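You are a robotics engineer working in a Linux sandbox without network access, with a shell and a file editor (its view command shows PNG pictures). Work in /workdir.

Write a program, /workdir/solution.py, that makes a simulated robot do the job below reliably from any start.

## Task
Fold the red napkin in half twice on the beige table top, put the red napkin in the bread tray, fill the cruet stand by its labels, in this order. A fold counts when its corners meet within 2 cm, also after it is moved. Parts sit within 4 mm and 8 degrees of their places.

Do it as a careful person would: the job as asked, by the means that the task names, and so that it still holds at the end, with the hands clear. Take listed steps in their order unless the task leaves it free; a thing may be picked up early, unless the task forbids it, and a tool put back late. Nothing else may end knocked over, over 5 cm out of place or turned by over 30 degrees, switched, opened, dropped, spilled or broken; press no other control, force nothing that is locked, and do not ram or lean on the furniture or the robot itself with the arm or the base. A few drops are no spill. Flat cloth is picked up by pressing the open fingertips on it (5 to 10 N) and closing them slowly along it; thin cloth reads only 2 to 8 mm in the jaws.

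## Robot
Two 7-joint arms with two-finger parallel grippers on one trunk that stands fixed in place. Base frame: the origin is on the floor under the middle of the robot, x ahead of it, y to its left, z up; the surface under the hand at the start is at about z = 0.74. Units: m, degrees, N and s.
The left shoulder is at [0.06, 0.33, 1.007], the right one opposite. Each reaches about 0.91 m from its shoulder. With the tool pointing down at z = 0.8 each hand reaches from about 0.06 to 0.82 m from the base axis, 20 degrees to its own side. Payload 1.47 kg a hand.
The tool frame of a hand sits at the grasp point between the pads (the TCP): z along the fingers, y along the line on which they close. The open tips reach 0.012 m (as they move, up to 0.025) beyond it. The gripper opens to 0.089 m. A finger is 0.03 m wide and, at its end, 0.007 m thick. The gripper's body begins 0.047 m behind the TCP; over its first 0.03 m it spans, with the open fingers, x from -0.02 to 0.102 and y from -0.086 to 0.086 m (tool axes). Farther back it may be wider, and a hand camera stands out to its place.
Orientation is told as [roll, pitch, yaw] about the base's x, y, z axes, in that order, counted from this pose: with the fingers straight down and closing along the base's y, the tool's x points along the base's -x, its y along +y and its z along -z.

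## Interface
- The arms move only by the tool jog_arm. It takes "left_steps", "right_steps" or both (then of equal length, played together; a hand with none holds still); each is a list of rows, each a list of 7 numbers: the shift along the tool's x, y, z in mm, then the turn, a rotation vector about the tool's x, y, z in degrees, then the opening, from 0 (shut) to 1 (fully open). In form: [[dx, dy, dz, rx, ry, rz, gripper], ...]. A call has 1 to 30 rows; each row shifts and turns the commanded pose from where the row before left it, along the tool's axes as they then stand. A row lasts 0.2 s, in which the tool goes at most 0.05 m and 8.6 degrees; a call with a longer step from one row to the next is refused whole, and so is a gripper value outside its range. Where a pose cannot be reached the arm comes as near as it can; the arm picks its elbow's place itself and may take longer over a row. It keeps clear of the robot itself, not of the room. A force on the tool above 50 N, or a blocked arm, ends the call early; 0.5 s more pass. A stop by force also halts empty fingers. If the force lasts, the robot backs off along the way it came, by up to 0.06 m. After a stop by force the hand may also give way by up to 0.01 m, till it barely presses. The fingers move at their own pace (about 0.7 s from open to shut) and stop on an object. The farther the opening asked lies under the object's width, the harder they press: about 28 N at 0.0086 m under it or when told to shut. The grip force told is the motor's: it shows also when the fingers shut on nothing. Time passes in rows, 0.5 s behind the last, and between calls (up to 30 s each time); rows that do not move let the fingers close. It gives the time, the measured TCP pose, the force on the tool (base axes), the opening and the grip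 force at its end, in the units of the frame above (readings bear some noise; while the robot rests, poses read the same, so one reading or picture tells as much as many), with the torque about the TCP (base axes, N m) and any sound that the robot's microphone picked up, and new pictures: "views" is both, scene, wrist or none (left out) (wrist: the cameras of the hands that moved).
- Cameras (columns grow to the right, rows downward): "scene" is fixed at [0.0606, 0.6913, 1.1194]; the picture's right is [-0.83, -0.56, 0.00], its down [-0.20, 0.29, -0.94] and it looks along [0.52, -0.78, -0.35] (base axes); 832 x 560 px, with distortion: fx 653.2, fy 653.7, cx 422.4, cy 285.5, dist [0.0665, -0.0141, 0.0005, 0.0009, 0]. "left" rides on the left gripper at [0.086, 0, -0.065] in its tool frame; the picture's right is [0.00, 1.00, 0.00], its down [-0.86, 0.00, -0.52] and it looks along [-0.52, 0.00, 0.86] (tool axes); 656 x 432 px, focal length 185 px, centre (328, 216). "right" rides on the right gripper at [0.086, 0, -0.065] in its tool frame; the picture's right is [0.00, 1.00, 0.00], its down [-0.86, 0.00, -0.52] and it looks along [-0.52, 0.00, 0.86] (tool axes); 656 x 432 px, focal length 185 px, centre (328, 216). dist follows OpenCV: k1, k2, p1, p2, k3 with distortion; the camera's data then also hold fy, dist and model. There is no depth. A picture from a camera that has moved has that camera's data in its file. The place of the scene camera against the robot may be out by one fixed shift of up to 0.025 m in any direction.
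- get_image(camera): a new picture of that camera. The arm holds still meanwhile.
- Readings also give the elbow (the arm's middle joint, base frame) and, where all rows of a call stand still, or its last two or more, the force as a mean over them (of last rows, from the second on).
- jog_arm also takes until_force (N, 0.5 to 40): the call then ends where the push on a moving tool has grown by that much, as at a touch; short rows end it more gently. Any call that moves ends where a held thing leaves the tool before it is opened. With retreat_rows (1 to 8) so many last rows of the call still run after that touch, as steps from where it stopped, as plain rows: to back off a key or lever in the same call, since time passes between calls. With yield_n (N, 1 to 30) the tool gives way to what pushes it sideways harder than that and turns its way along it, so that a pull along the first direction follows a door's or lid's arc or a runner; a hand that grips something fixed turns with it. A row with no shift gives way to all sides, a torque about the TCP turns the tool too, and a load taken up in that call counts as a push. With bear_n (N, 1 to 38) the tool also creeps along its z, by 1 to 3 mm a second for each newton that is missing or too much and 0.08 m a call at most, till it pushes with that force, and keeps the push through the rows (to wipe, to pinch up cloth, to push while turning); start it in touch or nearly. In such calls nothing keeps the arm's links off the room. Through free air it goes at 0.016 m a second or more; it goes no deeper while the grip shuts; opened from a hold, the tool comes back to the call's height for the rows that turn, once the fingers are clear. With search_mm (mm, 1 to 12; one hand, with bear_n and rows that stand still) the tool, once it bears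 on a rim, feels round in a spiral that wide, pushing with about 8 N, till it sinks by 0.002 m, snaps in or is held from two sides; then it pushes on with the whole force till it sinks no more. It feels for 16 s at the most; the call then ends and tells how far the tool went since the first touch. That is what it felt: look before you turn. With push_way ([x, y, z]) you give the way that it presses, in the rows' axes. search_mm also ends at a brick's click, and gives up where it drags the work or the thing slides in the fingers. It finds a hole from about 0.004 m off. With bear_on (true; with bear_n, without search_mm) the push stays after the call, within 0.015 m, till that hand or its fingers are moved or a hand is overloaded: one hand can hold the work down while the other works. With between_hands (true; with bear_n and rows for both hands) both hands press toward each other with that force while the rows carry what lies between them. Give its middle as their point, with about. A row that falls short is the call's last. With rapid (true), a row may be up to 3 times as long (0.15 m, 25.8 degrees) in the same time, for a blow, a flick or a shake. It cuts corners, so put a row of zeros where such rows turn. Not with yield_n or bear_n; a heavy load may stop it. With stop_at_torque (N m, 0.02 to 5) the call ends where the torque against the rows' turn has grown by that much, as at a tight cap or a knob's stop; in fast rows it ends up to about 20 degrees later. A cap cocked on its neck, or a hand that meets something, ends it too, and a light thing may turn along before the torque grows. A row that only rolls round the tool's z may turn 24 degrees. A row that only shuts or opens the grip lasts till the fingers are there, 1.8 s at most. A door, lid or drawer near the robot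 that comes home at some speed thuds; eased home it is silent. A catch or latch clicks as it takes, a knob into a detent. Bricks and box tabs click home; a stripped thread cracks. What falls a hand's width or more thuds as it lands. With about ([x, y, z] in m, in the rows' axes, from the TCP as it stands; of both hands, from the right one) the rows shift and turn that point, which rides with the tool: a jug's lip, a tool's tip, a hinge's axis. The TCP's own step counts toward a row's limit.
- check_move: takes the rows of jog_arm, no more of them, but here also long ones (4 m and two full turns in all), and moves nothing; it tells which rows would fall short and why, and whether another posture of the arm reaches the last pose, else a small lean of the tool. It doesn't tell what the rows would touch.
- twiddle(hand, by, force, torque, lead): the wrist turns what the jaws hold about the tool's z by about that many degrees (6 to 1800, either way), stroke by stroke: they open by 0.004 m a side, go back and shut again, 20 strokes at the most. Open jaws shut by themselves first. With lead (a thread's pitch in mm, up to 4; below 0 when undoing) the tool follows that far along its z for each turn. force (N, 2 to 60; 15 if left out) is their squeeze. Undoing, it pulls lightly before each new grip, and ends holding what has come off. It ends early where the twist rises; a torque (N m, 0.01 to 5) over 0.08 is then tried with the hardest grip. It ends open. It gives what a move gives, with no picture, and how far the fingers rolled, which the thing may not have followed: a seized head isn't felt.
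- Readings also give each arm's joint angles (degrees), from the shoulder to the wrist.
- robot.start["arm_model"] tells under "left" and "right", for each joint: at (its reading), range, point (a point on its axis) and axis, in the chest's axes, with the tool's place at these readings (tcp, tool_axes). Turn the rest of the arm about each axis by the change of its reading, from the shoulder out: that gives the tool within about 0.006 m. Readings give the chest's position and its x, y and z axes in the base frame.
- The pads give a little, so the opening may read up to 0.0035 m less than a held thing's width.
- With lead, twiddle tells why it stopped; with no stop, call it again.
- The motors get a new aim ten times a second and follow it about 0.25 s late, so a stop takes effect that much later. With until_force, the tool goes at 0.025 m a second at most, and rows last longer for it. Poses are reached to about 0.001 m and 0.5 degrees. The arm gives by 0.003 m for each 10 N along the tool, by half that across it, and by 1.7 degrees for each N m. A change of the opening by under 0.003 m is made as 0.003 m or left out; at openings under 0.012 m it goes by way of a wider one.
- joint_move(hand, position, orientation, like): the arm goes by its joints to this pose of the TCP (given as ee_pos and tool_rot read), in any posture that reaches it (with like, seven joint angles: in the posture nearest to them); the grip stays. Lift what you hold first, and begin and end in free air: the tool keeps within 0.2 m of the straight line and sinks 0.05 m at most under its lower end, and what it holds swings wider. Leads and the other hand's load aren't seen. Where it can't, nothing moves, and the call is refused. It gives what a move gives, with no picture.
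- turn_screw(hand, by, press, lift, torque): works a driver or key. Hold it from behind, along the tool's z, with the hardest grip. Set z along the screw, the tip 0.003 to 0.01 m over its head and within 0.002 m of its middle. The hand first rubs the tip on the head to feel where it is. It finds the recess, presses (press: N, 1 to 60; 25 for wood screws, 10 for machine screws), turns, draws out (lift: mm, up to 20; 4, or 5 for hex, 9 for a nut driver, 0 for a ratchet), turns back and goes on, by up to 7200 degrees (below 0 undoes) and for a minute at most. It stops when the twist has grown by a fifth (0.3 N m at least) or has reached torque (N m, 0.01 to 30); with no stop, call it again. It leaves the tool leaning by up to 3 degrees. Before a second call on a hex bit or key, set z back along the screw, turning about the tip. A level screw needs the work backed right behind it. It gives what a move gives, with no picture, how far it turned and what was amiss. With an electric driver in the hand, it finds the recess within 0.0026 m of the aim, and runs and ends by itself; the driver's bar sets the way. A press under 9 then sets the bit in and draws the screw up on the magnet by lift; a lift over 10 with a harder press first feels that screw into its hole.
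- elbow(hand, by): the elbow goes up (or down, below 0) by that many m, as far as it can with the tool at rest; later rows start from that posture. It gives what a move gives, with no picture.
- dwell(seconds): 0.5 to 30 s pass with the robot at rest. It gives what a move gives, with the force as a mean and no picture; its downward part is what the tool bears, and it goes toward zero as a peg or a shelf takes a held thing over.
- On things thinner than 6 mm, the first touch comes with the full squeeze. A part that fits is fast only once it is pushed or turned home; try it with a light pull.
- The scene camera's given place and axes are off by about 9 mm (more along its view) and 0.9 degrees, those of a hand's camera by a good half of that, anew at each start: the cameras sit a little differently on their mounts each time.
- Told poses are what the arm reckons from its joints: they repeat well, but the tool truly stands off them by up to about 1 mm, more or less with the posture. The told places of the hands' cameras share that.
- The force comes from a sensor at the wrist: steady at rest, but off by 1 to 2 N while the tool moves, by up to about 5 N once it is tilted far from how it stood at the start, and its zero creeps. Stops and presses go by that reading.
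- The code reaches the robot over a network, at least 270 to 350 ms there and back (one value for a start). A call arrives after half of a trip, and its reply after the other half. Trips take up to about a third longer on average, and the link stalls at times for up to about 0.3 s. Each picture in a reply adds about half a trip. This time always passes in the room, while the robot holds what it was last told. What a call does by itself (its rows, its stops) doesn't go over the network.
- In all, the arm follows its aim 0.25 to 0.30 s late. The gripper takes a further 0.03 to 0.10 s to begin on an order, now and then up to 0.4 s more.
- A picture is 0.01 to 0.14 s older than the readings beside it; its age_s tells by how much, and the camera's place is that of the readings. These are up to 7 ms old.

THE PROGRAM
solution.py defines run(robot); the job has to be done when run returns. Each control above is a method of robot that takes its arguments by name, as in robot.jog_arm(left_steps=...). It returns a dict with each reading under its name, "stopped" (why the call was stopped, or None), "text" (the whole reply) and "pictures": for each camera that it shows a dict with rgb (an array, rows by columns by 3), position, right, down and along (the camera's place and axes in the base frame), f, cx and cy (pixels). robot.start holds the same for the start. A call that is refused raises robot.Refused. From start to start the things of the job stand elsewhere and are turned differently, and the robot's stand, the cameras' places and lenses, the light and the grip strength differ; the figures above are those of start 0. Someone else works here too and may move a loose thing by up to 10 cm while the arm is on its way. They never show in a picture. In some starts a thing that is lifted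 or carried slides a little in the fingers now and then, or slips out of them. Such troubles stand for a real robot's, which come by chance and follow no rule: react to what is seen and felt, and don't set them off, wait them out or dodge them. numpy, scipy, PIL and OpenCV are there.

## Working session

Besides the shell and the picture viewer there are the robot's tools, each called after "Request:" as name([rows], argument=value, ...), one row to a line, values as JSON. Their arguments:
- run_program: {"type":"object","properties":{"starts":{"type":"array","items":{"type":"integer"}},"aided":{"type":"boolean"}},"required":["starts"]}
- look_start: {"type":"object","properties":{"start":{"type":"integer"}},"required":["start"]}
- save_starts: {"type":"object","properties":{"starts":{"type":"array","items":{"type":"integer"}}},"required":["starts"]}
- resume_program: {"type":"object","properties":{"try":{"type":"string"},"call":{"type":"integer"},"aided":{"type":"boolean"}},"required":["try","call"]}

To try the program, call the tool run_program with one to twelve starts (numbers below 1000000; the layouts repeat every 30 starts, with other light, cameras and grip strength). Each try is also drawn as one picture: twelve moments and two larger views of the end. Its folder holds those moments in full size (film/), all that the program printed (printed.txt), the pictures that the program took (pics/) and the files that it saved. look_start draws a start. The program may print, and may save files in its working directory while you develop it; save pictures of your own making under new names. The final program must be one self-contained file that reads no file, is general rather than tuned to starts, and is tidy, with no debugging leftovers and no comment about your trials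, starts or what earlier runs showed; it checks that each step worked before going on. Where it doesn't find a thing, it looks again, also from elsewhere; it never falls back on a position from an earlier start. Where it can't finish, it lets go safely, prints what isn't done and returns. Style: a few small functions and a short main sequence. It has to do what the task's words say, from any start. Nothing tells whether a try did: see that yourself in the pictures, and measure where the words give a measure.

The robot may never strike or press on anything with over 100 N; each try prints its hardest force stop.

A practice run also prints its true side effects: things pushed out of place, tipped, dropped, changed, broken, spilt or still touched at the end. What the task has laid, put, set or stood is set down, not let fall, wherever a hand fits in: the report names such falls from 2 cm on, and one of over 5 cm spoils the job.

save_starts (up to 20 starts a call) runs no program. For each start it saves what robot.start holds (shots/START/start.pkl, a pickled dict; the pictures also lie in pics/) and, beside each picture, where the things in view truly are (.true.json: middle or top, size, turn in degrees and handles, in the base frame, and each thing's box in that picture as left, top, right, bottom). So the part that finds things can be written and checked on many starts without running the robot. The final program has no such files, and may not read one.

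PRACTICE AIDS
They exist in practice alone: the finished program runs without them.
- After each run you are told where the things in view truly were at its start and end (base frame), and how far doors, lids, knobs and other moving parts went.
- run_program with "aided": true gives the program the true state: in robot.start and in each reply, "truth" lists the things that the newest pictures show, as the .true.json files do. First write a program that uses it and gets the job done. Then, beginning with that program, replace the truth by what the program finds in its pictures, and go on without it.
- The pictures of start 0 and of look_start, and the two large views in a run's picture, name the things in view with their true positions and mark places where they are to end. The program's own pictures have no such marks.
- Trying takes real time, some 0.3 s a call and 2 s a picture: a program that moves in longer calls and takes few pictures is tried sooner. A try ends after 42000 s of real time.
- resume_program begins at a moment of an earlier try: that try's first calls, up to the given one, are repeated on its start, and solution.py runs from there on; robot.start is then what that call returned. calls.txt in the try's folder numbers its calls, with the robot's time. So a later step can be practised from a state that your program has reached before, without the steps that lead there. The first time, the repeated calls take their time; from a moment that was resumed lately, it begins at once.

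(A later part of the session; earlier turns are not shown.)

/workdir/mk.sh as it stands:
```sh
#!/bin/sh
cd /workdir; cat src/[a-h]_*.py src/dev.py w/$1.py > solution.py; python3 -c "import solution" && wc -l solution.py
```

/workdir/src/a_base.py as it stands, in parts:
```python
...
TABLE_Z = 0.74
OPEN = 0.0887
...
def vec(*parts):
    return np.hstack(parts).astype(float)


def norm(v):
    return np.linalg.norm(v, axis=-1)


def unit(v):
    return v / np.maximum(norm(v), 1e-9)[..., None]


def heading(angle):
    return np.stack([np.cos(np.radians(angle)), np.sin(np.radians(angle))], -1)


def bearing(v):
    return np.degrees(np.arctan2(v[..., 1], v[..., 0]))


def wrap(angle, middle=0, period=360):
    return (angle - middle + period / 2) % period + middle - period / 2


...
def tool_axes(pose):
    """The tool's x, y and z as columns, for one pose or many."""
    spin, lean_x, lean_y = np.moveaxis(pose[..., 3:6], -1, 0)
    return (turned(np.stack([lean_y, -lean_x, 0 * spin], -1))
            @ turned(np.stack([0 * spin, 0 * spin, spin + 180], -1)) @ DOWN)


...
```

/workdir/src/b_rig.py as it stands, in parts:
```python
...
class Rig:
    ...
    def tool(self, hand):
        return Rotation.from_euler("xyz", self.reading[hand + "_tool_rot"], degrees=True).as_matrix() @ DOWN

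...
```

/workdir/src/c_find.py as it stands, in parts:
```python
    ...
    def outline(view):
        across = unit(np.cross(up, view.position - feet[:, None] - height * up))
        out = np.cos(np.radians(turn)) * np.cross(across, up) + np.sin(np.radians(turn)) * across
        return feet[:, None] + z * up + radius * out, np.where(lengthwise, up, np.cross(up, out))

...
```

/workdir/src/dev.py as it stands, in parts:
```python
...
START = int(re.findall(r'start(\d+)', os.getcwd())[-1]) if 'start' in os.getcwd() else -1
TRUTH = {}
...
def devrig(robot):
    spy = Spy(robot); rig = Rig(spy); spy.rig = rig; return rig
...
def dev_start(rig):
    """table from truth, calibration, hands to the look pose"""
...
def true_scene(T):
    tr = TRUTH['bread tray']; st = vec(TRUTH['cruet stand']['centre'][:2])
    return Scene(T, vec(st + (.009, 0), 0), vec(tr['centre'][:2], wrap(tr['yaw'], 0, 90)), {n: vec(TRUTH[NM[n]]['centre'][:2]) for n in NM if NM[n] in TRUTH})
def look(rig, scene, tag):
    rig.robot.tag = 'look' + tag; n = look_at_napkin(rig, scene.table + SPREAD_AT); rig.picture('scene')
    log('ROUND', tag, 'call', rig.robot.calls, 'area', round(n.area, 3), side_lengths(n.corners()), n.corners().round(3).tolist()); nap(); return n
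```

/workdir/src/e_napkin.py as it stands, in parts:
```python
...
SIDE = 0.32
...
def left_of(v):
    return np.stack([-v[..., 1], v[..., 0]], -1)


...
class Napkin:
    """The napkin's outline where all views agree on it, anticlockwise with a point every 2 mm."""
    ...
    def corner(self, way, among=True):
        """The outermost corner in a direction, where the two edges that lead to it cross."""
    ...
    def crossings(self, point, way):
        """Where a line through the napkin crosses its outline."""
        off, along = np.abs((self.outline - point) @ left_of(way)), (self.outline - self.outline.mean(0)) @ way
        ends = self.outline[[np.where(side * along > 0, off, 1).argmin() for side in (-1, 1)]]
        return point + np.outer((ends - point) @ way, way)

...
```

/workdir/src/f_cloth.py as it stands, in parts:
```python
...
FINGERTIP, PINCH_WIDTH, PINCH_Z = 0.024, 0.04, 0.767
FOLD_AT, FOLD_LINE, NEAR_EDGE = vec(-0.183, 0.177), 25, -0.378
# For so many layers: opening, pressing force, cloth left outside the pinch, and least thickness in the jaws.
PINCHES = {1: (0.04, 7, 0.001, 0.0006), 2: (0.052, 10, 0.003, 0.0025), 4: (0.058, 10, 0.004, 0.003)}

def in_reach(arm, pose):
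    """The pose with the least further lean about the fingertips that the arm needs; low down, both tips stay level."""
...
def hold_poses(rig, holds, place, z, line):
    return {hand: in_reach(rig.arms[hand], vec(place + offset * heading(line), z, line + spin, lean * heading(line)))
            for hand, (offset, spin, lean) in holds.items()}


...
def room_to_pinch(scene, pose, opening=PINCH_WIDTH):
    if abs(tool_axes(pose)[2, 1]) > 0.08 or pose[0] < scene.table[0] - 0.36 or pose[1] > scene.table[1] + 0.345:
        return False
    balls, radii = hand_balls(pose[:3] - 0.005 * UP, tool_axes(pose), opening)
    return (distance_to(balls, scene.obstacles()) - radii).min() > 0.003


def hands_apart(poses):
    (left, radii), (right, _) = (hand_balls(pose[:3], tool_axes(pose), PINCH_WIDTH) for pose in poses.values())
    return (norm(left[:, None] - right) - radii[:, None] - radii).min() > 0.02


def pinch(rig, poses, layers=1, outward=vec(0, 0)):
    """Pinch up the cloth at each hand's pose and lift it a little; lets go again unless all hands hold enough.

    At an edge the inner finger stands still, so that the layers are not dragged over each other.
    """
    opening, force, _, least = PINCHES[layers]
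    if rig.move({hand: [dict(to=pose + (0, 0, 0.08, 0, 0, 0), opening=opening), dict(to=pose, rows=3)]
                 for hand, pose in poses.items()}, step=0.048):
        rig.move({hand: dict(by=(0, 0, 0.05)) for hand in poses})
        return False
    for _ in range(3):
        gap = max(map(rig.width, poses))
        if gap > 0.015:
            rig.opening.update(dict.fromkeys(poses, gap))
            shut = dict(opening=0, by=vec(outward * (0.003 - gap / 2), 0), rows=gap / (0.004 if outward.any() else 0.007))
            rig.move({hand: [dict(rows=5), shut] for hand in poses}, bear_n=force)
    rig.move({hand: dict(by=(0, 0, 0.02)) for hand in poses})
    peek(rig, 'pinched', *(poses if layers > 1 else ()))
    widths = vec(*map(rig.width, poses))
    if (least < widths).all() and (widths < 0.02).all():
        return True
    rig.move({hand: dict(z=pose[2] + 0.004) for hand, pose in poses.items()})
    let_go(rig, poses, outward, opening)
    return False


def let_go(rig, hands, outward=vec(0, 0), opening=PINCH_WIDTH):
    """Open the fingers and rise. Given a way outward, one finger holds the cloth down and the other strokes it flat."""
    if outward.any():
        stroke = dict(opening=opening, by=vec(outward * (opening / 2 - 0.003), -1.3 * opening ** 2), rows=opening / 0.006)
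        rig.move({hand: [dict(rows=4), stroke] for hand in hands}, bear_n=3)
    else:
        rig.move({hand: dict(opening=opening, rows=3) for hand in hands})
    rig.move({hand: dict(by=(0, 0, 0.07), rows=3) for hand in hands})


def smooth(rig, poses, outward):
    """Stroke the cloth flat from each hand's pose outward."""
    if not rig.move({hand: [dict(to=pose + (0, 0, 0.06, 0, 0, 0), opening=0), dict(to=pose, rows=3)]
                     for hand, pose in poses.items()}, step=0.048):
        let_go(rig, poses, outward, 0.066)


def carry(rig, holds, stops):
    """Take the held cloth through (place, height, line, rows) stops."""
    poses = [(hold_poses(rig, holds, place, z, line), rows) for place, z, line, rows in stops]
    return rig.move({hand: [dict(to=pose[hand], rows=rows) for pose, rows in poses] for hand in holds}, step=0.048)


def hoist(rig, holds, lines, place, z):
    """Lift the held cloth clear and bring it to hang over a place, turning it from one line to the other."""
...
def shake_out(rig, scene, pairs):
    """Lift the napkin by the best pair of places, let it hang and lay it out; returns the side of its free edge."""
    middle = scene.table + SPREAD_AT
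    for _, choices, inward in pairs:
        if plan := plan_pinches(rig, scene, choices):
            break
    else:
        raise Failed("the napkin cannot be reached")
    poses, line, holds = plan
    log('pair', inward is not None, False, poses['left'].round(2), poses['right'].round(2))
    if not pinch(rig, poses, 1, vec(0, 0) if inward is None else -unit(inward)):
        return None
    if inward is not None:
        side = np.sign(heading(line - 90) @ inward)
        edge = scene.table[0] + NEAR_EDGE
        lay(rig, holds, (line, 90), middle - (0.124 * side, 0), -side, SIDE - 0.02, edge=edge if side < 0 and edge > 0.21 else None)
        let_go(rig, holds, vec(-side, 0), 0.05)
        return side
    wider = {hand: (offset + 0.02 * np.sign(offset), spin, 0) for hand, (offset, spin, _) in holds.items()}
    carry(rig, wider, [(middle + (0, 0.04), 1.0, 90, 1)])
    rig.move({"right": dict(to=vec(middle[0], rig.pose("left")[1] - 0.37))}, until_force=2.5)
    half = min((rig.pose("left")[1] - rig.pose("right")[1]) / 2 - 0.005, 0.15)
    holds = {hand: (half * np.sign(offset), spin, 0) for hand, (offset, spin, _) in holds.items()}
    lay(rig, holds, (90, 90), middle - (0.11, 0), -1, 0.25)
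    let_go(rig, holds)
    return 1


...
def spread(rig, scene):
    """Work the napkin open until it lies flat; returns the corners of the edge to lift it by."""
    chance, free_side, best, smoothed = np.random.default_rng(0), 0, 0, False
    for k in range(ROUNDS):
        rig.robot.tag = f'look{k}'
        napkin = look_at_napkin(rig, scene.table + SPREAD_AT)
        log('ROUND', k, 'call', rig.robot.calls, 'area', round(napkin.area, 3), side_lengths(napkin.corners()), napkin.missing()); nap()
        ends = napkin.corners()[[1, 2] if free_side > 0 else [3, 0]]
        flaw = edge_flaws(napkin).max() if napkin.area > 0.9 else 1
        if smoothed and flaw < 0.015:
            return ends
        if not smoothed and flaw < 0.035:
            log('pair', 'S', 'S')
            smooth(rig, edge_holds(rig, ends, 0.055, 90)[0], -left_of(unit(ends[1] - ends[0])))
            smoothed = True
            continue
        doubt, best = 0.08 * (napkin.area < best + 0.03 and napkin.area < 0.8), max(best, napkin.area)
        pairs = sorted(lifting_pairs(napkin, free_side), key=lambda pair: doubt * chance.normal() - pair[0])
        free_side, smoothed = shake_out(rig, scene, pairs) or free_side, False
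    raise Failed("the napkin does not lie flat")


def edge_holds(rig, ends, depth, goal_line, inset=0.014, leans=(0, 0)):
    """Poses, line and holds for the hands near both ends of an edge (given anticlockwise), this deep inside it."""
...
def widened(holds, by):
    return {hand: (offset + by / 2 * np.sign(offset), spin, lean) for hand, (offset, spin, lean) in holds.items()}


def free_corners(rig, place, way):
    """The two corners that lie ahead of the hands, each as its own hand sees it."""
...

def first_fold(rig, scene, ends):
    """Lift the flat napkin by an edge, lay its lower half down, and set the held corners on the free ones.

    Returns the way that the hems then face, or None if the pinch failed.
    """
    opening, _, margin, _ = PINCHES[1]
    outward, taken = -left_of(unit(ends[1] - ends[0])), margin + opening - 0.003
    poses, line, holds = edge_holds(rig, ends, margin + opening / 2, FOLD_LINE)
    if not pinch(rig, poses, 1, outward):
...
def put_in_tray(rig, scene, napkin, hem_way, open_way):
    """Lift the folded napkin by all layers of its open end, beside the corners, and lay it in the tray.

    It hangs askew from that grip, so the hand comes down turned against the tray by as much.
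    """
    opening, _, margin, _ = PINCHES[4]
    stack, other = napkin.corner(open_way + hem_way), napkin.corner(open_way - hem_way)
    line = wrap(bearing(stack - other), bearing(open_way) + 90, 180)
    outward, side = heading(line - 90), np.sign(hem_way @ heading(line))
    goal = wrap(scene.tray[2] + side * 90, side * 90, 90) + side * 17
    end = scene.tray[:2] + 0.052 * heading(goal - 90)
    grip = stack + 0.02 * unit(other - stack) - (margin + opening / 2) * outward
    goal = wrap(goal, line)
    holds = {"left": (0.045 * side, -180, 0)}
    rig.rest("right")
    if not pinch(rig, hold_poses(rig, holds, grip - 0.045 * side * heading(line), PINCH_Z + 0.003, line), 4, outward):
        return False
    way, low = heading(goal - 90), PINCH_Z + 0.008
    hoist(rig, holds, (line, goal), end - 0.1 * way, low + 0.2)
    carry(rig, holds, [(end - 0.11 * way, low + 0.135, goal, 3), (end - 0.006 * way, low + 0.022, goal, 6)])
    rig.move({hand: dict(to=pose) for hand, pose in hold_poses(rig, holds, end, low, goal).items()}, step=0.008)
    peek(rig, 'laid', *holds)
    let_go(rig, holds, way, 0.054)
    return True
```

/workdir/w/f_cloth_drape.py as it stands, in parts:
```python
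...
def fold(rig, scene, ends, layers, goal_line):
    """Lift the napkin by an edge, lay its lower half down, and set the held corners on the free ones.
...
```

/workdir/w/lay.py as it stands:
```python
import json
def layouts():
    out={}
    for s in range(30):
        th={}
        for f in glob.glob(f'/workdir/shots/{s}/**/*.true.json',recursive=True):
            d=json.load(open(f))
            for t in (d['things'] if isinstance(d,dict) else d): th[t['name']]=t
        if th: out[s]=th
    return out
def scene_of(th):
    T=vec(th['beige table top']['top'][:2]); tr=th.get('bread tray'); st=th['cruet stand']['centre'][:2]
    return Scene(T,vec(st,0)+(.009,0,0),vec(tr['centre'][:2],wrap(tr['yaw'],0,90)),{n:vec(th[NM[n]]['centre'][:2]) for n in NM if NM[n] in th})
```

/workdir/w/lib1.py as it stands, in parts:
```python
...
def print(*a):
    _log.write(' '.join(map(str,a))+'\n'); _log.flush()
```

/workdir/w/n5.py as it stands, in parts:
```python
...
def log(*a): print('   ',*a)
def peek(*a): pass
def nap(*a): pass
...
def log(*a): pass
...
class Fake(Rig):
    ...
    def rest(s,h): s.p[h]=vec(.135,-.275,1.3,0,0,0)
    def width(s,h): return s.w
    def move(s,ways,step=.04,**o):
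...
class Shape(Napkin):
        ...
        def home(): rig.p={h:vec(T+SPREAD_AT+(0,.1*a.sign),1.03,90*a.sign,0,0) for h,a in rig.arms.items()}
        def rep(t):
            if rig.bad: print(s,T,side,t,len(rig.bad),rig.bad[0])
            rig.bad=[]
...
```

View /workdir/w/a.jpg

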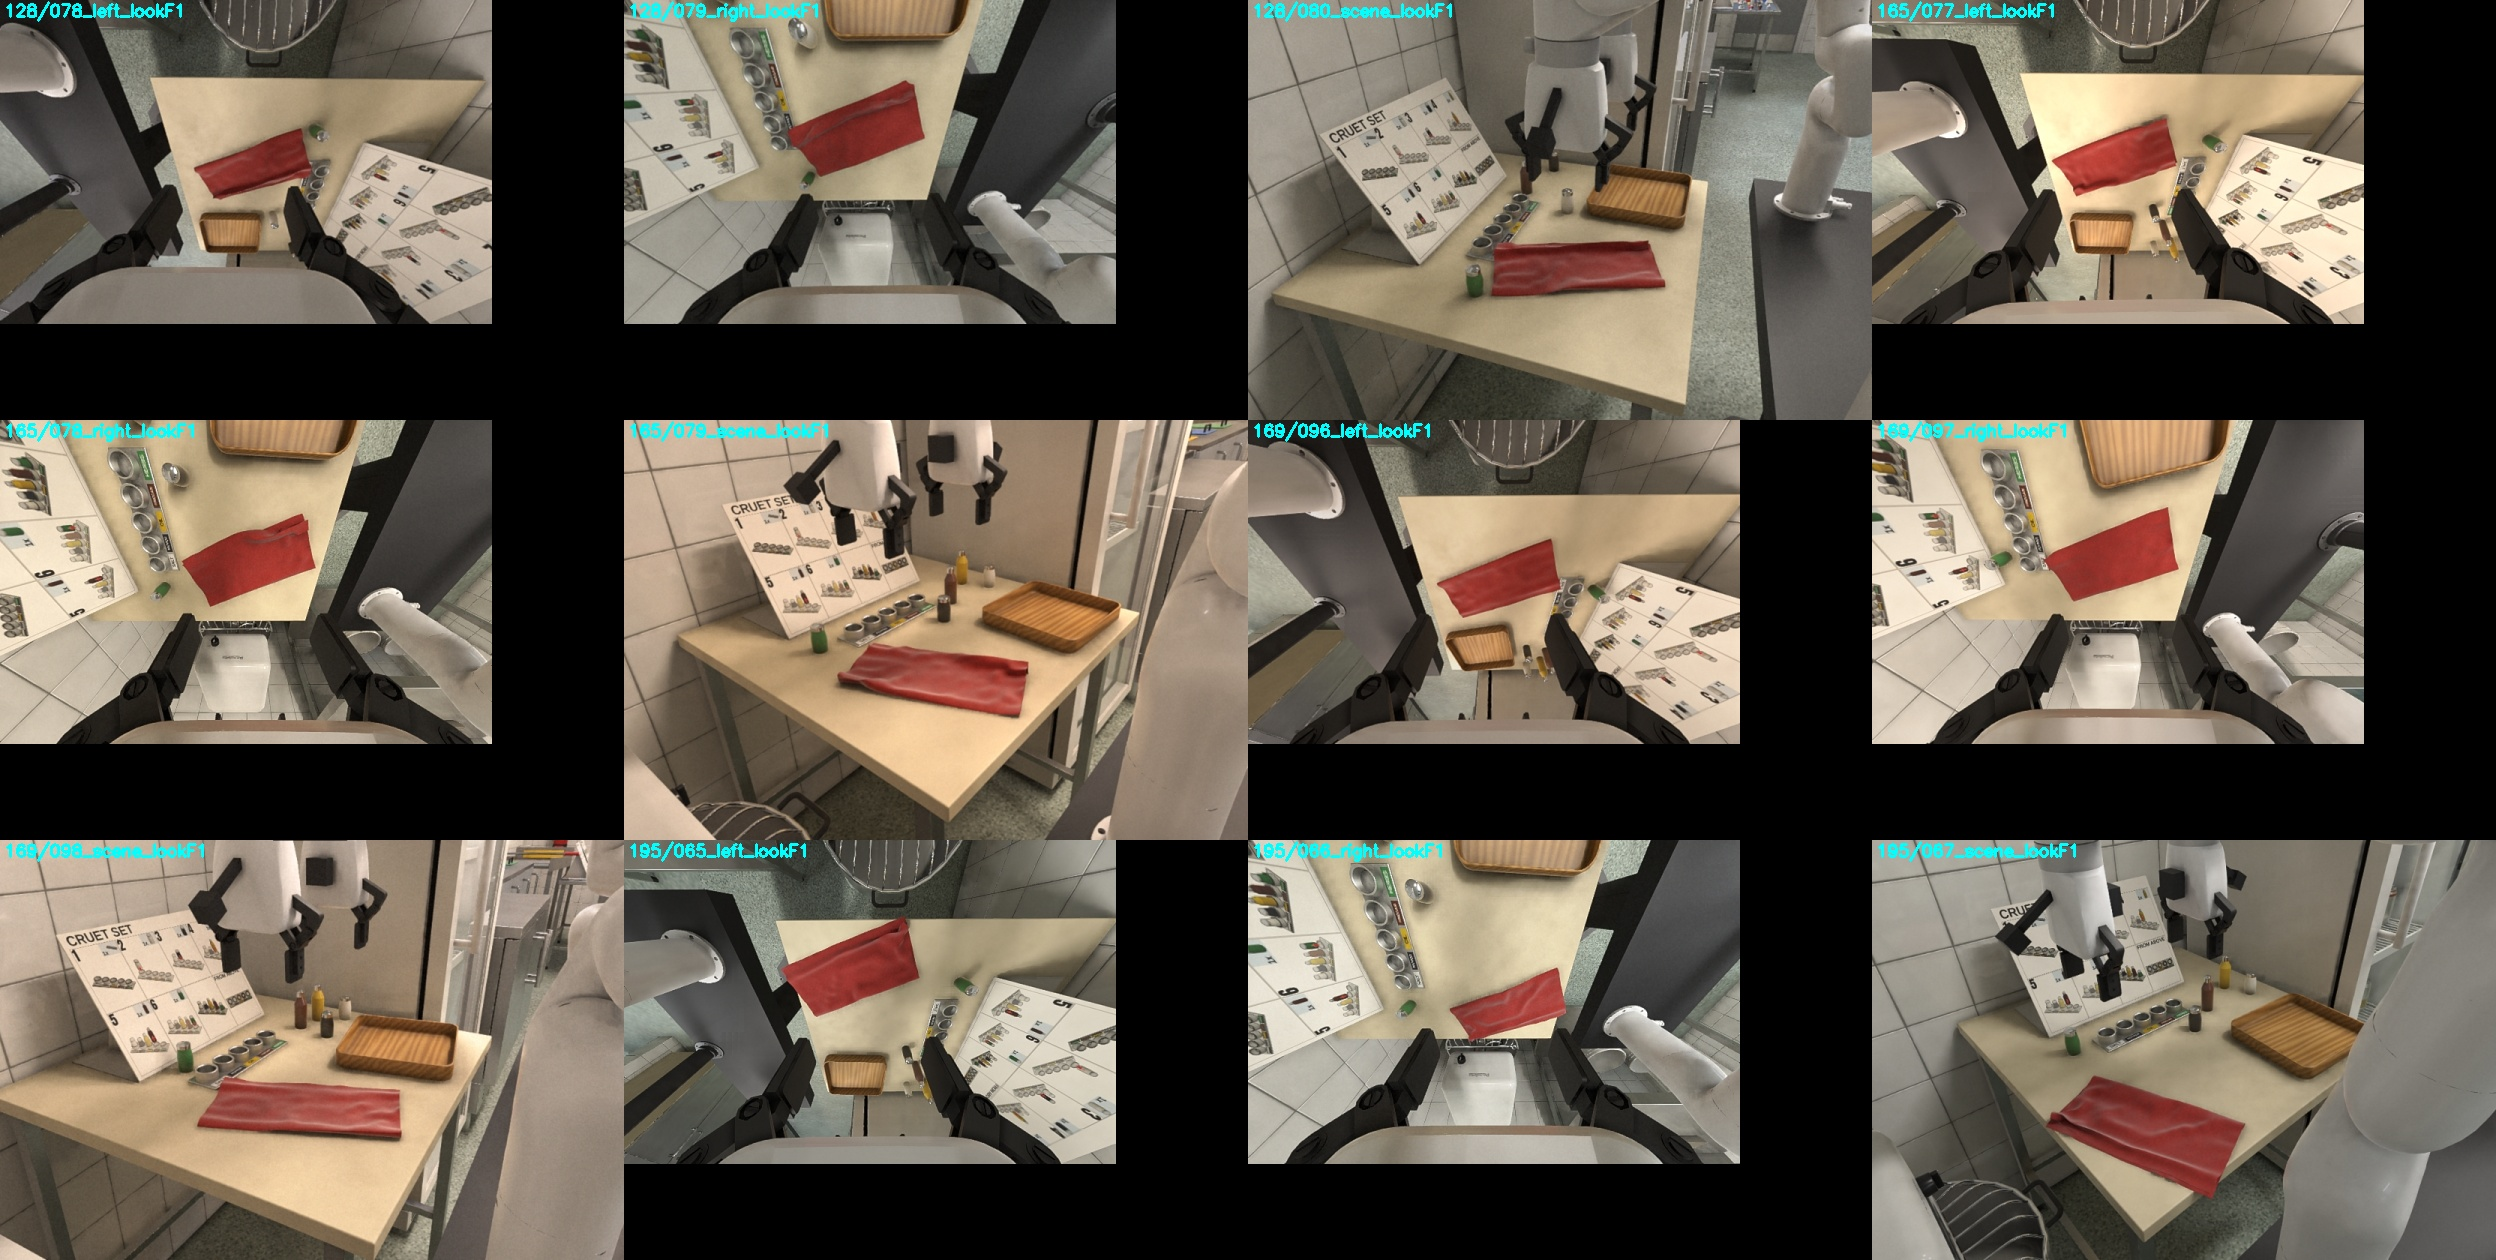

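```bash
cd /workdir; cp src/f_cloth.py w/f_cloth_026.py; python3 - <<'E'
s=open('src/f_cloth.py').read()
a=s.index('def pinch('); b=s.index('def smooth(')
s=s[:a]+'''def pinch(rig, poses, layers=1, outward=vec(0, 0)):
    """Pinch up the cloth at each hand's pose and lift it a little; lets go again unless all hands hold enough.

    At an edge the inner finger stands still, so that the layers are not dragged over each other.
    """
    opening, force, _, least = PINCHES[layers]
    if rig.move({hand: [dict(to=pose + (0, 0, 0.08, 0, 0, 0), opening=opening), dict(to=pose, rows=3)]
                 for hand, pose in poses.items()}, step=0.048):
        rig.move({hand: dict(by=(0, 0, 0.05)) for hand in poses})
        return False
    for _ in range(3):
        gap = max(map(rig.width, poses))
        if gap > 0.015:
            rig.opening.update(dict.fromkeys(poses, gap))
            shut = dict(opening=0, by=vec(outward * (0.003 - gap / 2), 0), rows=gap / (0.004 if outward.any() else 0.007))
            rig.move({hand: [dict(rows=5), shut] for hand in poses}, bear_n=force)
    for more in (0.008, -0.014) if layers == 2 else ():
        if propped := [hand for hand in poses if rig.width(hand) > 0.007]:
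            log('CHEW', [rig.width(hand) for hand in poses])
            side = -outward * abs(more) if outward.any() else more * unit(rig.tool(propped[0])[:2, 1])
            rig.move({hand: dict(by=vec(side / 2, 0.007), opening=rig.width(hand) + abs(more) + 0.002, rows=2) for hand in propped})
            rig.move({hand: [dict(rows=6), dict(opening=0, rows=4)] for hand in propped}, bear_n=force)
    rig.move({hand: dict(by=(0, 0, 0.02)) for hand in poses})
    peek(rig, 'pinched', *(list(poses)[:1] if layers > 1 else ()))
    widths = vec(*map(rig.width, poses))
    if (least < widths).all() and (widths < 0.02).all():
        return True
    rig.move({hand: dict(z=pose[2] + 0.004) for hand, pose in poses.items()})
    let_go(rig, poses, outward, opening)
    return False


def let_go(rig, hands, way=vec(0, 0), opening=PINCH_WIDTH):
    """Open the fingers and rise. Given a way, one finger holds the cloth down and the other strokes it flat that way."""
    if way.any():
        stroke = dict(opening=opening, by=vec(way * (opening / 2 - 0.002), -1.3 * opening ** 2), rows=opening / 0.006)
        rig.move({hand: [dict(rows=5), stroke] for hand in hands}, bear_n=7)
    else:
        rig.move({hand: dict(opening=opening, rows=3) for hand in hands})
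    rig.move({hand: dict(by=(0, 0, 0.07), rows=3) for hand in hands})


'''+s[b:]
s=s.replace("let_go(rig, poses, outward, 0.066)","let_go(rig, poses, outward, 0.055)")
s=s.replace("let_go(rig, holds, vec(-side, 0), 0.05)","let_go(rig, holds, vec(-side, 0), 0.04)")
s=s.replace("if smoothed and flaw < 0.015:","if flaw < (0.017 if smoothed else 0.01):")
s=s.replace("{1: (0.04, 7, 0.001, 0.0006), 2: (0.052, 10, 0.003, 0.0025), 4: (0.058, 10, 0.004, 0.003)}","{1: (0.04, 7, 0.001, 0.0006), 2: (0.04, 10, 0.006, 0.0022), 4: (0.06, 10, 0.004, 0.0015)}")
a=s.index('def first_fold(')
s=s[:a]+'''def fold(rig, scene, ends, layers, goal_line, inward):
    """Lift the napkin by an edge, lay its lower half down, and set the held corners on the free ones.

    Returns the way that this edge then faces, or None if the pinch failed.
    """
    opening, _, margin, _ = PINCHES[layers]
    outward, taken = -left_of(unit(ends[1] - ends[0])), margin + opening - 0.003
    poses, line, holds = edge_holds(rig, ends, margin + opening / 2, goal_line, leans=(0, 0) if layers == 1 else (-5, 5))
    if not pinch(rig, poses, layers, outward):
        return None
    side = np.sign(heading(line - 90) @ outward)
    way, swing = side * heading(goal_line - 90), SIDE / 2 - taken
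    crease, upright = scene.table + FOLD_AT - (SIDE / 4 - 0.005) * way, PINCH_Z + swing
    taut, halfway = widened(holds, 0.004 if layers == 1 else 0), crease + 0.55 * swing * way
    hoist(rig, taut, (line, goal_line), crease + (SIDE / 2 + 0.06) * way, upright + SIDE / 2 + 0.02)
    carry(rig, taut, [(crease + (SIDE / 2 + 0.005) * way, upright + SIDE / 2 - 0.018, goal_line, 4),
                      (crease - 0.012 * way, upright - 0.005, goal_line, 8), (halfway, PINCH_Z + 0.7 * swing, goal_line, 5)])
    rig.robot.tag = 'half'
    targets = free_corners(rig, halfway, way)
    log('targets', targets.round(3).tolist(), 'span', round(norm(targets[0] - targets[1]), 3), round(norm(ends[0] - ends[1]), 3)); nap('half')
    line = wrap(bearing(targets[0] - targets[1]), goal_line)
    way = side * heading(line - 90)
    holds = widened(holds, min(norm(targets[0] - targets[1]) - norm(ends[0] - ends[1]), 0.004))
    end = targets.mean(0) - (margin + 0.01 if inward else taken - 0.005) * way
    carry(rig, holds, [(end, PINCH_Z + 0.03, line, 4), (end, PINCH_Z + 0.002 + 0.002 * layers, line, 3)])
    peek(rig, 'laid', *holds)
    let_go(rig, holds, *((-way, opening + 0.025) if inward else (way, opening)))
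    return way


def short_end(rig, scene, napkin):
    """The end of the doubled napkin that the hands take more easily."""
    def strain(ends):
        poses = edge_holds(rig, ends, 0.026, FOLD_LINE + 90, leans=(-5, 5))[0]
        if not all(room_to_pinch(scene, pose, PINCHES[2][0]) for pose in poses.values()):
            return np.inf
        return sum(norm(pose[4:]) for pose in poses.values()) + 100 * (not hands_apart(poses))

    return min(napkin.corners()[[[1, 2], [3, 0]]], key=strain)


def second_fold(rig, scene, napkin, hem_way):
    """Lift both layers by the line that halves the hems, and lay them down doubled; returns the way of the open end."""
    along = heading(wrap(bearing(hem_way) + 90, 0, 180))
    near, far = napkin.corner(hem_way - along), napkin.corner(hem_way + along)
    along = unit(far - near)
    ends = napkin.crossings((near + far) / 2, left_of(along))
    goal = bearing(along) + 90
    poses, line, holds = edge_holds(rig, ends, 0, goal, 0.019, (0, 8) if hem_way[1] > 0 else (-8, 0))
    if not pinch(rig, poses, 2):
        return None
    middle, top = ends.mean(0), TABLE_Z + SIDE / 2 + 0.004
    end = middle + (np.clip(0.62 - scene.table[0], -0.03, 0.05) - 0.06) * along
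    holds = widened(holds, -0.001)
    carry(rig, holds, [(middle, top + 0.03, line, 6), (end + 0.22 * along, top + 0.03, line, 5), (end + 0.22 * along, top + 0.02, line, 3)])
    peek(rig, 'hang', 'scene')
    carry(rig, holds, [(end + 0.16 * along, top - 0.015, line, 4), (end + 0.09 * along, top - 0.07, line, 4),
                       (end + 0.015 * along, PINCH_Z + 0.02, line, 5), (end, PINCH_Z + 0.004, line, 2)])
    peek(rig, 'laid', *holds)
    let_go(rig, holds)
    return along


def slide(rig, start, end, turn):
    """Press on the napkin's middle, and slide and turn it on the table."""
    arm = rig.arms["left"]
    spin = bearing(start - arm.shoulder[:2]) + 45 - turn / 2
    pose = in_reach(arm, vec(start, PINCH_Z - 0.002, spin, 0, 0))
    rig.move({"left": [dict(to=pose + (0, 0, 0.06, 0, 0, 0), opening=0.08), dict(to=pose, rows=3)]})
    rig.move({"left": [dict(rows=5), dict(by=vec(end - start, 0), spin=spin + turn)]}, step=0.015, bear_n=6)
    rig.move({"left": dict(by=(0, 0, 0.07), rows=3)})


def put_in_tray(rig, scene, napkin, open_way):
    """Draw the folded napkin by its second fold over the tray's rim, so that its corners stay on each other."""
    opening, _, margin, _ = PINCHES[4]
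    way, corners = heading(scene.tray[2] - 90), napkin.corners()
    facing = max(left_of(unit(corners - np.roll(corners, -1, 0))), key=lambda out: -out @ open_way)
    rig.move({"right": dict(to=vec(scene.tray[:2], 1.0))})
    slide(rig, corners.mean(0), scene.tray[:2] - 0.25 * way, wrap(bearing(way) - bearing(facing)))
    rig.move({"left": dict(to=vec(scene.tray[:2] - 0.3 * way, 0.98, 90, 0, 0), opening=OPEN)})
    rig.robot.tag = 'slid'
    napkin = Napkin([rig.look("left")], scene.tray[:2] - 0.25 * way); nap('slid')
    rig.move({"left": dict(by=(0, 0.2, 0.05))})
    ends = np.array([napkin.corner(way + side * left_of(way)) for side in (-1, 1)])
    line = bearing(ends[1] - ends[0])
    grip = max(napkin.crossings(ends.mean(0), way), key=lambda end: end @ way) - (margin + opening / 2) * way
    holds = {"right": (0, 0, 0)}
    if not pinch(rig, hold_poses(rig, holds, grip, PINCH_Z + 0.003, line), 4, heading(line - 90)):
        return False
    middle, line, high = scene.tray[:2], scene.tray[2], PINCH_Z + 0.08
    carry(rig, holds, [(middle - 0.15 * way, high, line, 5), (middle - 0.06 * way, high, line, 6)])
    peek(rig, 'hang', 'scene')
    carry(rig, holds, [(middle + 0.02 * way, PINCH_Z + 0.04, line, 6), (middle + 0.07 * way, PINCH_Z + 0.02, line, 4),
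                       (middle + 0.07 * way, PINCH_Z + 0.01, line, 2)])
    peek(rig, 'laid', *holds)
    let_go(rig, holds, opening=0.03)
    return True
'''
open('src/f_cloth.py','w').write(s)
open('w/x2.py','w').write('''ROUNDS = 7
def probe(rig,hand,at,spin,lean,z0):
    p=vec(at,z0+.003,spin,lean); T=tool_axes(p)
    tips=np.array([(x,y,.025) for x in (-.015,.015) for y in (-.007,.007)])@T.T; tip=tips[tips[:,2].argmin()]
    p[:3]-=tip
    rig.move({hand:[dict(z=max(rig.pose(hand)[2],p[2]+.015)),dict(to=p+(0,0,.015,0,0,0),opening=0),dict(to=p,rows=2)]})
    rig.move({hand:dict(rows=8)},bear_n=4)
    q=rig.pose(hand)[:3]+tip; log('PROBE',(1000*q).round(1).tolist(),rig.reading[hand+'_wrist_force'])
def probes(rig,sc,h,op):
    n=Napkin([rig.look(h)],sc.tray[:2],TABLE_Z+.008); c=np.array(TRUTH['red napkin']['own_corners'])[:,:2]; m=n.outline.mean(0)
    cs=n.corners(); i=norm(cs-c.mean(0)).argmin(); P=cs[i]; a=unit(cs[i-1]-P); b=unit(cs[i-3]-P); log('STACK',P,a,b)
    spin=sc.tray[2]; lean=12*heading(spin)*np.sign(-(a+b)@heading(spin))+12*heading(spin+90)*np.sign(-(a+b)@heading(spin+90))
    rig.move({h:dict(to=vec(m,.83),opening=0)})
    for u,v in ((.06,.06),(.03,.03),(.02,.02),(.014,.014),(.006,.006),(.006,.03),(.03,.006)): probe(rig,h,P+u*a+v*b,spin,lean,.754)
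    rig.move({h:dict(z=.93,opening=OPEN)}); peek(rig,'probed',h)
def cloth(rig,sc,ends):
    k=START//30%4; drape=k>=2; PINCHES[2]=((.04,.06)[k==3],)+PINCHES[2][1:]; PINCHES[4]=((.04,.06)[k%2],)+PINCHES[4][1:]
    log('VAR',k)
    for _ in range(2):
        hem=fold(rig,sc,ends,1,FOLD_LINE,k%2); n=look(rig,sc,'F1')
        if hem is not None: break
        ends=spread(rig,sc)
    if n.area>.62: return
    for _ in range(2):
        op=fold(rig,sc,short_end(rig,sc,n),2,FOLD_LINE+90,True) if drape else second_fold(rig,sc,n,hem); n=look(rig,sc,'F2')
        if op is not None: break
    if n.area>.36: return
    if put_in_tray(rig,sc,n,op):
        rig.move({'right':dict(to=vec(sc.tray[:2]+(-.04,0),.93),opening=OPEN)}); peek(rig,'tray','right','scene')
        probes(rig,sc,'right',op)
def run(robot):
    rig=devrig(robot); spy=rig.robot
    try:
        T=dev_start(rig); sc=true_scene(T)
        cloth(rig,sc,spread(rig,sc))
    except Exception: log(traceback.format_exc())
''')
E
./mk.sh x2; cat w/n5.py | head -60; cat w/dv.py
```

```text
1057 solution.py
# dry run of the cloth steps with a kinematic stand-in
exec(open('w/dv.py').read())
def log(*a): print('   ',*a)
def peek(*a): pass
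def nap(*a): pass
STROKE={1:0,2:3,4:4};INSET=.02
def log(*a): pass
exec(open('w/lay.py').read())
class Fake(Rig):
    def __init__(s,st):
        s.arms={h:Arm(st,h) for h in HANDS}; s.opening=dict.fromkeys(HANDS,OPEN); s.p={}; s.scene=None; s.bad=[]; s.robot=s; s.w=.05
    def pose(s,h): return s.p[h].copy()
    def rest(s,h): s.p[h]=vec(.135,-.275,1.3,0,0,0)
    def width(s,h): return s.w
    def move(s,ways,step=.04,**o):
        ways={h:w if isinstance(w,list) else [w] for h,w in ways.items()}
        for pts in itertools.zip_longest(*ways.values(),fillvalue={}):
            a=dict(s.p)
            if 'opening' in pts[0]: s.w=max(pts[0]['opening'],.004)
            for h,p in zip(ways,pts): s.p[h]=waypoint(vec(s.p[h],0),p)[:6]
            for f in (.5,1):
                P={h:a[h]+f*(s.p[h]-a[h]) for h in HANDS}
                for h in ways:
                    arm=s.arms[h]; q,ok=arm.inverse(P[h][None],0); c=arm.clearance(q,.04,furniture(s.scene.table))[0]
                    if not ok[0] or c<0: s.bad.append((h,P[h].round(2).tolist(),bool(ok[0]),round(float(c),3)))
                (l,r),(rr,_)=(hand_balls(P[h][:3],tool_axes(P[h]),.04) for h in HANDS); g=(norm(l[:,None]-rr)-r[:,None]-r).min()
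                if g<.02: s.bad.append(('gap',round(float(g),3),P['left'].round(2).tolist(),P['right'].round(2).tolist()))
class Shape(Napkin):
    def __init__(s,c,a,b,turn):
        k=c+np.array([(-a,-b),(a,-b),(a,b),(-a,b),(-a,-b)])/2@np.array([heading(turn),heading(turn+90)])
        s.outline=np.concatenate([np.linspace(p,q,int(norm(p-q)/.002),endpoint=False) for p,q in zip(k,k[1:])]); s.area=a*b/SIDE**2

def free_corners(rig,place,way):
    u=unit(rig.p['left'][:2]-rig.p['right'][:2]); h=norm(rig.p['left'][:2]-rig.p['right'][:2])/2+.012
    return np.array([place+.095*way+h*u,place+.095*way-h*u])
def scenes():
    seen=set()
    for f in sorted(glob.glob('runs/00[1-7]_*/shot_*survey.pkl')): pass
    for s,th in layouts().items():
        try: sc=scene_of(th); sc.cruets={}; yield s,sc
        except Exception: pass
if __name__=='__main__':
  st=load('shots/0/start.pkl')
  for s,sc in scenes():
    if s not in (0,2,3,12,13,16,22,28,11,15,18): continue
    for side in (1,-1):
        T=sc.table; rig=Fake(st); rig.scene=sc
        def home(): rig.p={h:vec(T+SPREAD_AT+(0,.1*a.sign),1.03,90*a.sign,0,0) for h,a in rig.arms.items()}
        def rep(t):
            if rig.bad: print(s,T,side,t,len(rig.bad),rig.bad[0])
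            rig.bad=[]
        try:
            sq=Shape(T+SPREAD_AT,.318,.318,0); ends=sq.corners()[[1,2] if side>0 else [3,0]]
            home(); shake_out(rig,sc,sorted(lifting_pairs(sq,side),key=lambda p:-p[0])); rep('H')
            home(); shake_out(rig,sc,[p for p in list(lifting_pairs(sq,side))[-4:] if p[2][0]>.01]); rep('Hnear')
            home(); shake_out(rig,sc,[p for p in list(lifting_pairs(sq,side))[-4:] if p[2][0]<-.01]); rep('Hfar')
            home(); smooth(rig,edge_holds(rig,ends,.055,90)[0],vec(side,0)); rep('S')
            home(); hem=first_fold(rig,sc,ends); rep('F1')
            home(); op=second_fold(rig,sc,Shape(T+FOLD_AT,.32,.155,FOLD_LINE),hem); rep('F2')
            home(); put_in_tray(rig,sc,Shape(T+FOLD_AT+.03*op,.16,.16,FOLD_LINE),hem,op); rep('tray %d'%op[0].round())
import sys,glob,pickle,re,time;sys.path.insert(0,'/workdir/w')
import os
SRC=[f for f in sorted(glob.glob('/workdir/src/[a-h]_*.py'))]
exec(''.join(open(f).read() for f in SRC))
from sheet import sheet
np.set_printoptions(precision=3,suppress=True,linewidth=200)
NM=dict(salt='salt cellar',pepper='pepper pot',oil='oil cruet',vinegar='vinegar cruet',herbs='herb shaker')
C0=np.array([.086,0,-.065]); _a=np.radians(31.1); A0=np.array([[0,1,0],[-np.cos(_a),0,-np.sin(_a)],[-np.sin(_a),0,np.cos(_a)]]).T
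def load(f): return pickle.load(open(f,'rb'))
def runs(pat): return sorted(glob.glob('/workdir/runs/'+pat),key=lambda r:[int(x) for x in re.findall(r'\d+',r)])
def frame(pic):
    v=View(pic); tool=v.axes@A0.T; return v.position-tool@C0,tool
def shift_of(run,h):
    f=f'{run}/shift_{h}.npy'
    if not os.path.exists(f):
        pics=[d['pic'] for d in map(load,sorted(glob.glob(f'{run}/shot_*_{h}_*.pkl'))) if d['last'][h+'_grip_width']>.088][:6]
        np.save(f,calibrate(pics,*frame(pics[-1])))
    return np.load(f)
def view_of(f):
    d=load(f); h=f.split('/')[-1].split('_')[2]; tcp,tool=frame(d['pic']); w=d['last'][h+'_grip_width']
    v=View(d['pic'],d['shift'] if d.get('shift') is not None and np.any(d['shift']) else shift_of(os.path.dirname(f),h)).hide_fingers(tcp,tool,w); v.truth=d['truth']; v.last=d['last']; v.hand=h; v.tcp=tcp; v.tool=tool; v.name=f.split('start')[-1].replace('/shot','')[:-4]; return v
def views(run,pat): return [view_of(f) for f in sorted(glob.glob(f'{run}/shot_{pat}.pkl'))]
def plane(v,o,u,w,nu,nw):
    """image with rows along w, cols along u"""
    P=o+np.arange(nw)[:,None,None]*vec(w)+np.arange(nu)[None,:,None]*vec(u); return v.sample(v.rgb,P)[...,::-1].clip(0,255).astype(np.uint8).copy()
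```

```bash
cd /workdir; python3 - <<'E'
s=open('w/n5.py').read()
a=s.index("            home(); shake_out(rig,sc,sorted"); b=s.index("        except",a) if "        except" in s[a:] else len(s)
print(s[b:])
s=s[:a]+'''            home(); hem=fold(rig,sc,ends,1,FOLD_LINE,1); rep('F1')
            half=Shape(T+FOLD_AT,.32,.155,FOLD_LINE)
            home(); op=second_fold(rig,sc,half,hem); rep('F2')
            q=Shape(T+FOLD_AT+.03*op,.16,.16,FOLD_LINE); AFTER=Shape(sc.tray[:2]-.25*heading(sc.tray[2]-90),.16,.16,sc.tray[2])
            home(); put_in_tray(rig,sc,q,op); rep('tray %d'%op[0].round())
            home(); op=fold(rig,sc,short_end(rig,sc,half),2,FOLD_LINE+90,1); rep('F2D %d'%op[0].round())
            home(); put_in_tray(rig,sc,Shape(T+FOLD_AT,.16,.16,FOLD_LINE),op); rep('trayD')
'''+s[b:]
s=s.replace("def free_corners","def Napkin(*a): return AFTER\nFake.look=lambda s,h:None\ndef free_corners").replace("(0,2,3,12,13,16,22,28,11,15,18)","(8,15,19)")
open('w/n5.py','w').write(s)
E
python3 w/n5.py 2>&1 | cut -c1-200
```

```text
        except Exception as e: print(s,T,side,'EXC',repr(e)[:90])

8 [ 0.66 -0.05] 1 tray 1 7 ('right', [0.44, -0.32, 0.79, 0.0, 0.0, 0.0], True, -0.005)
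8 [ 0.66 -0.05] 1 F2D 1 1 ('right', [0.63, 0.12, 0.85, -65.0, -2.11, 4.53], False, 0.16)
8 [ 0.66 -0.05] 1 trayD 7 ('right', [0.44, -0.32, 0.79, 0.0, 0.0, 0.0], True, -0.005)
8 [ 0.66 -0.05] -1 tray 1 7 ('right', [0.44, -0.32, 0.79, 0.0, 0.0, 0.0], True, -0.005)
8 [ 0.66 -0.05] -1 F2D 1 1 ('right', [0.63, 0.12, 0.85, -65.0, -2.11, 4.53], False, 0.16)
8 [ 0.66 -0.05] -1 trayD 7 ('right', [0.44, -0.32, 0.79, 0.0, 0.0, 0.0], True, -0.005)
15 [0.66 0.05] 1 tray 1 8 ('right', [0.42, -0.19, 0.8, -3.0, 0.0, 0.0], True, -0.011)
15 [0.66 0.05] 1 trayD 8 ('right', [0.42, -0.19, 0.8, -3.0, 0.0, 0.0], True, -0.011)
15 [0.66 0.05] -1 tray 1 8 ('right', [0.42, -0.19, 0.8, -3.0, 0.0, 0.0], True, -0.011)
15 [0.66 0.05] -1 trayD 8 ('right', [0.42, -0.19, 0.8, -3.0, 0.0, 0.0], True, -0.011)
```

```bash
cd /workdir; python3 - <<'E'
s=open('src/f_cloth.py').read()
s=s.replace('''    rig.move({"right": dict(to=vec(scene.tray[:2], 1.0))})
''','''    rig.rest("right")
''').replace('''    rig.move({"left": dict(by=(0, 0.2, 0.05))})
''','').replace('holds = {"right": (0, 0, 0)}','holds = {"left": (0, 0, 0)}').replace("dict(to=vec(scene.tray[:2] - 0.3 * way, 0.98, 90, 0, 0), opening=OPEN)","dict(to=vec(scene.tray[:2] - 0.25 * way, 0.96, 0, 0, 0), opening=OPEN)")
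open('src/f_cloth.py','w').write(s)
s=open('w/x2.py').read()
s=s.replace("rig.move({'right':dict(to=vec(sc.tray[:2]+(-.04,0),.93),opening=OPEN)}); peek(rig,'tray','right','scene')","rig.move({'left':dict(to=vec(sc.tray[:2]+(-.02,0),.93,0,0,0),opening=OPEN)}); peek(rig,'tray','left','scene')").replace("probes(rig,sc,'right',op)","probes(rig,sc,'left',op)")
open('w/x2.py','w').write(s)
E
python3 w/n5.py 2>&1 | cut -c1-200; ./mk.sh x2
```

```text
8 [ 0.66 -0.05] 1 tray 1 1 ('left', [0.43, -0.32, 0.85, 0.0, 15.0, 0.0], False, 0.06)
8 [ 0.66 -0.05] 1 F2D 1 1 ('right', [0.63, 0.12, 0.85, -65.0, -2.11, 4.53], False, 0.16)
8 [ 0.66 -0.05] 1 trayD 1 ('left', [0.43, -0.32, 0.85, 0.0, 15.0, 0.0], False, 0.06)
8 [ 0.66 -0.05] -1 tray 1 1 ('left', [0.43, -0.32, 0.85, 0.0, 15.0, 0.0], False, 0.06)
8 [ 0.66 -0.05] -1 F2D 1 1 ('right', [0.63, 0.12, 0.85, -65.0, -2.11, 4.53], False, 0.16)
8 [ 0.66 -0.05] -1 trayD 1 ('left', [0.43, -0.32, 0.85, 0.0, 15.0, 0.0], False, 0.06)
1056 solution.py
```

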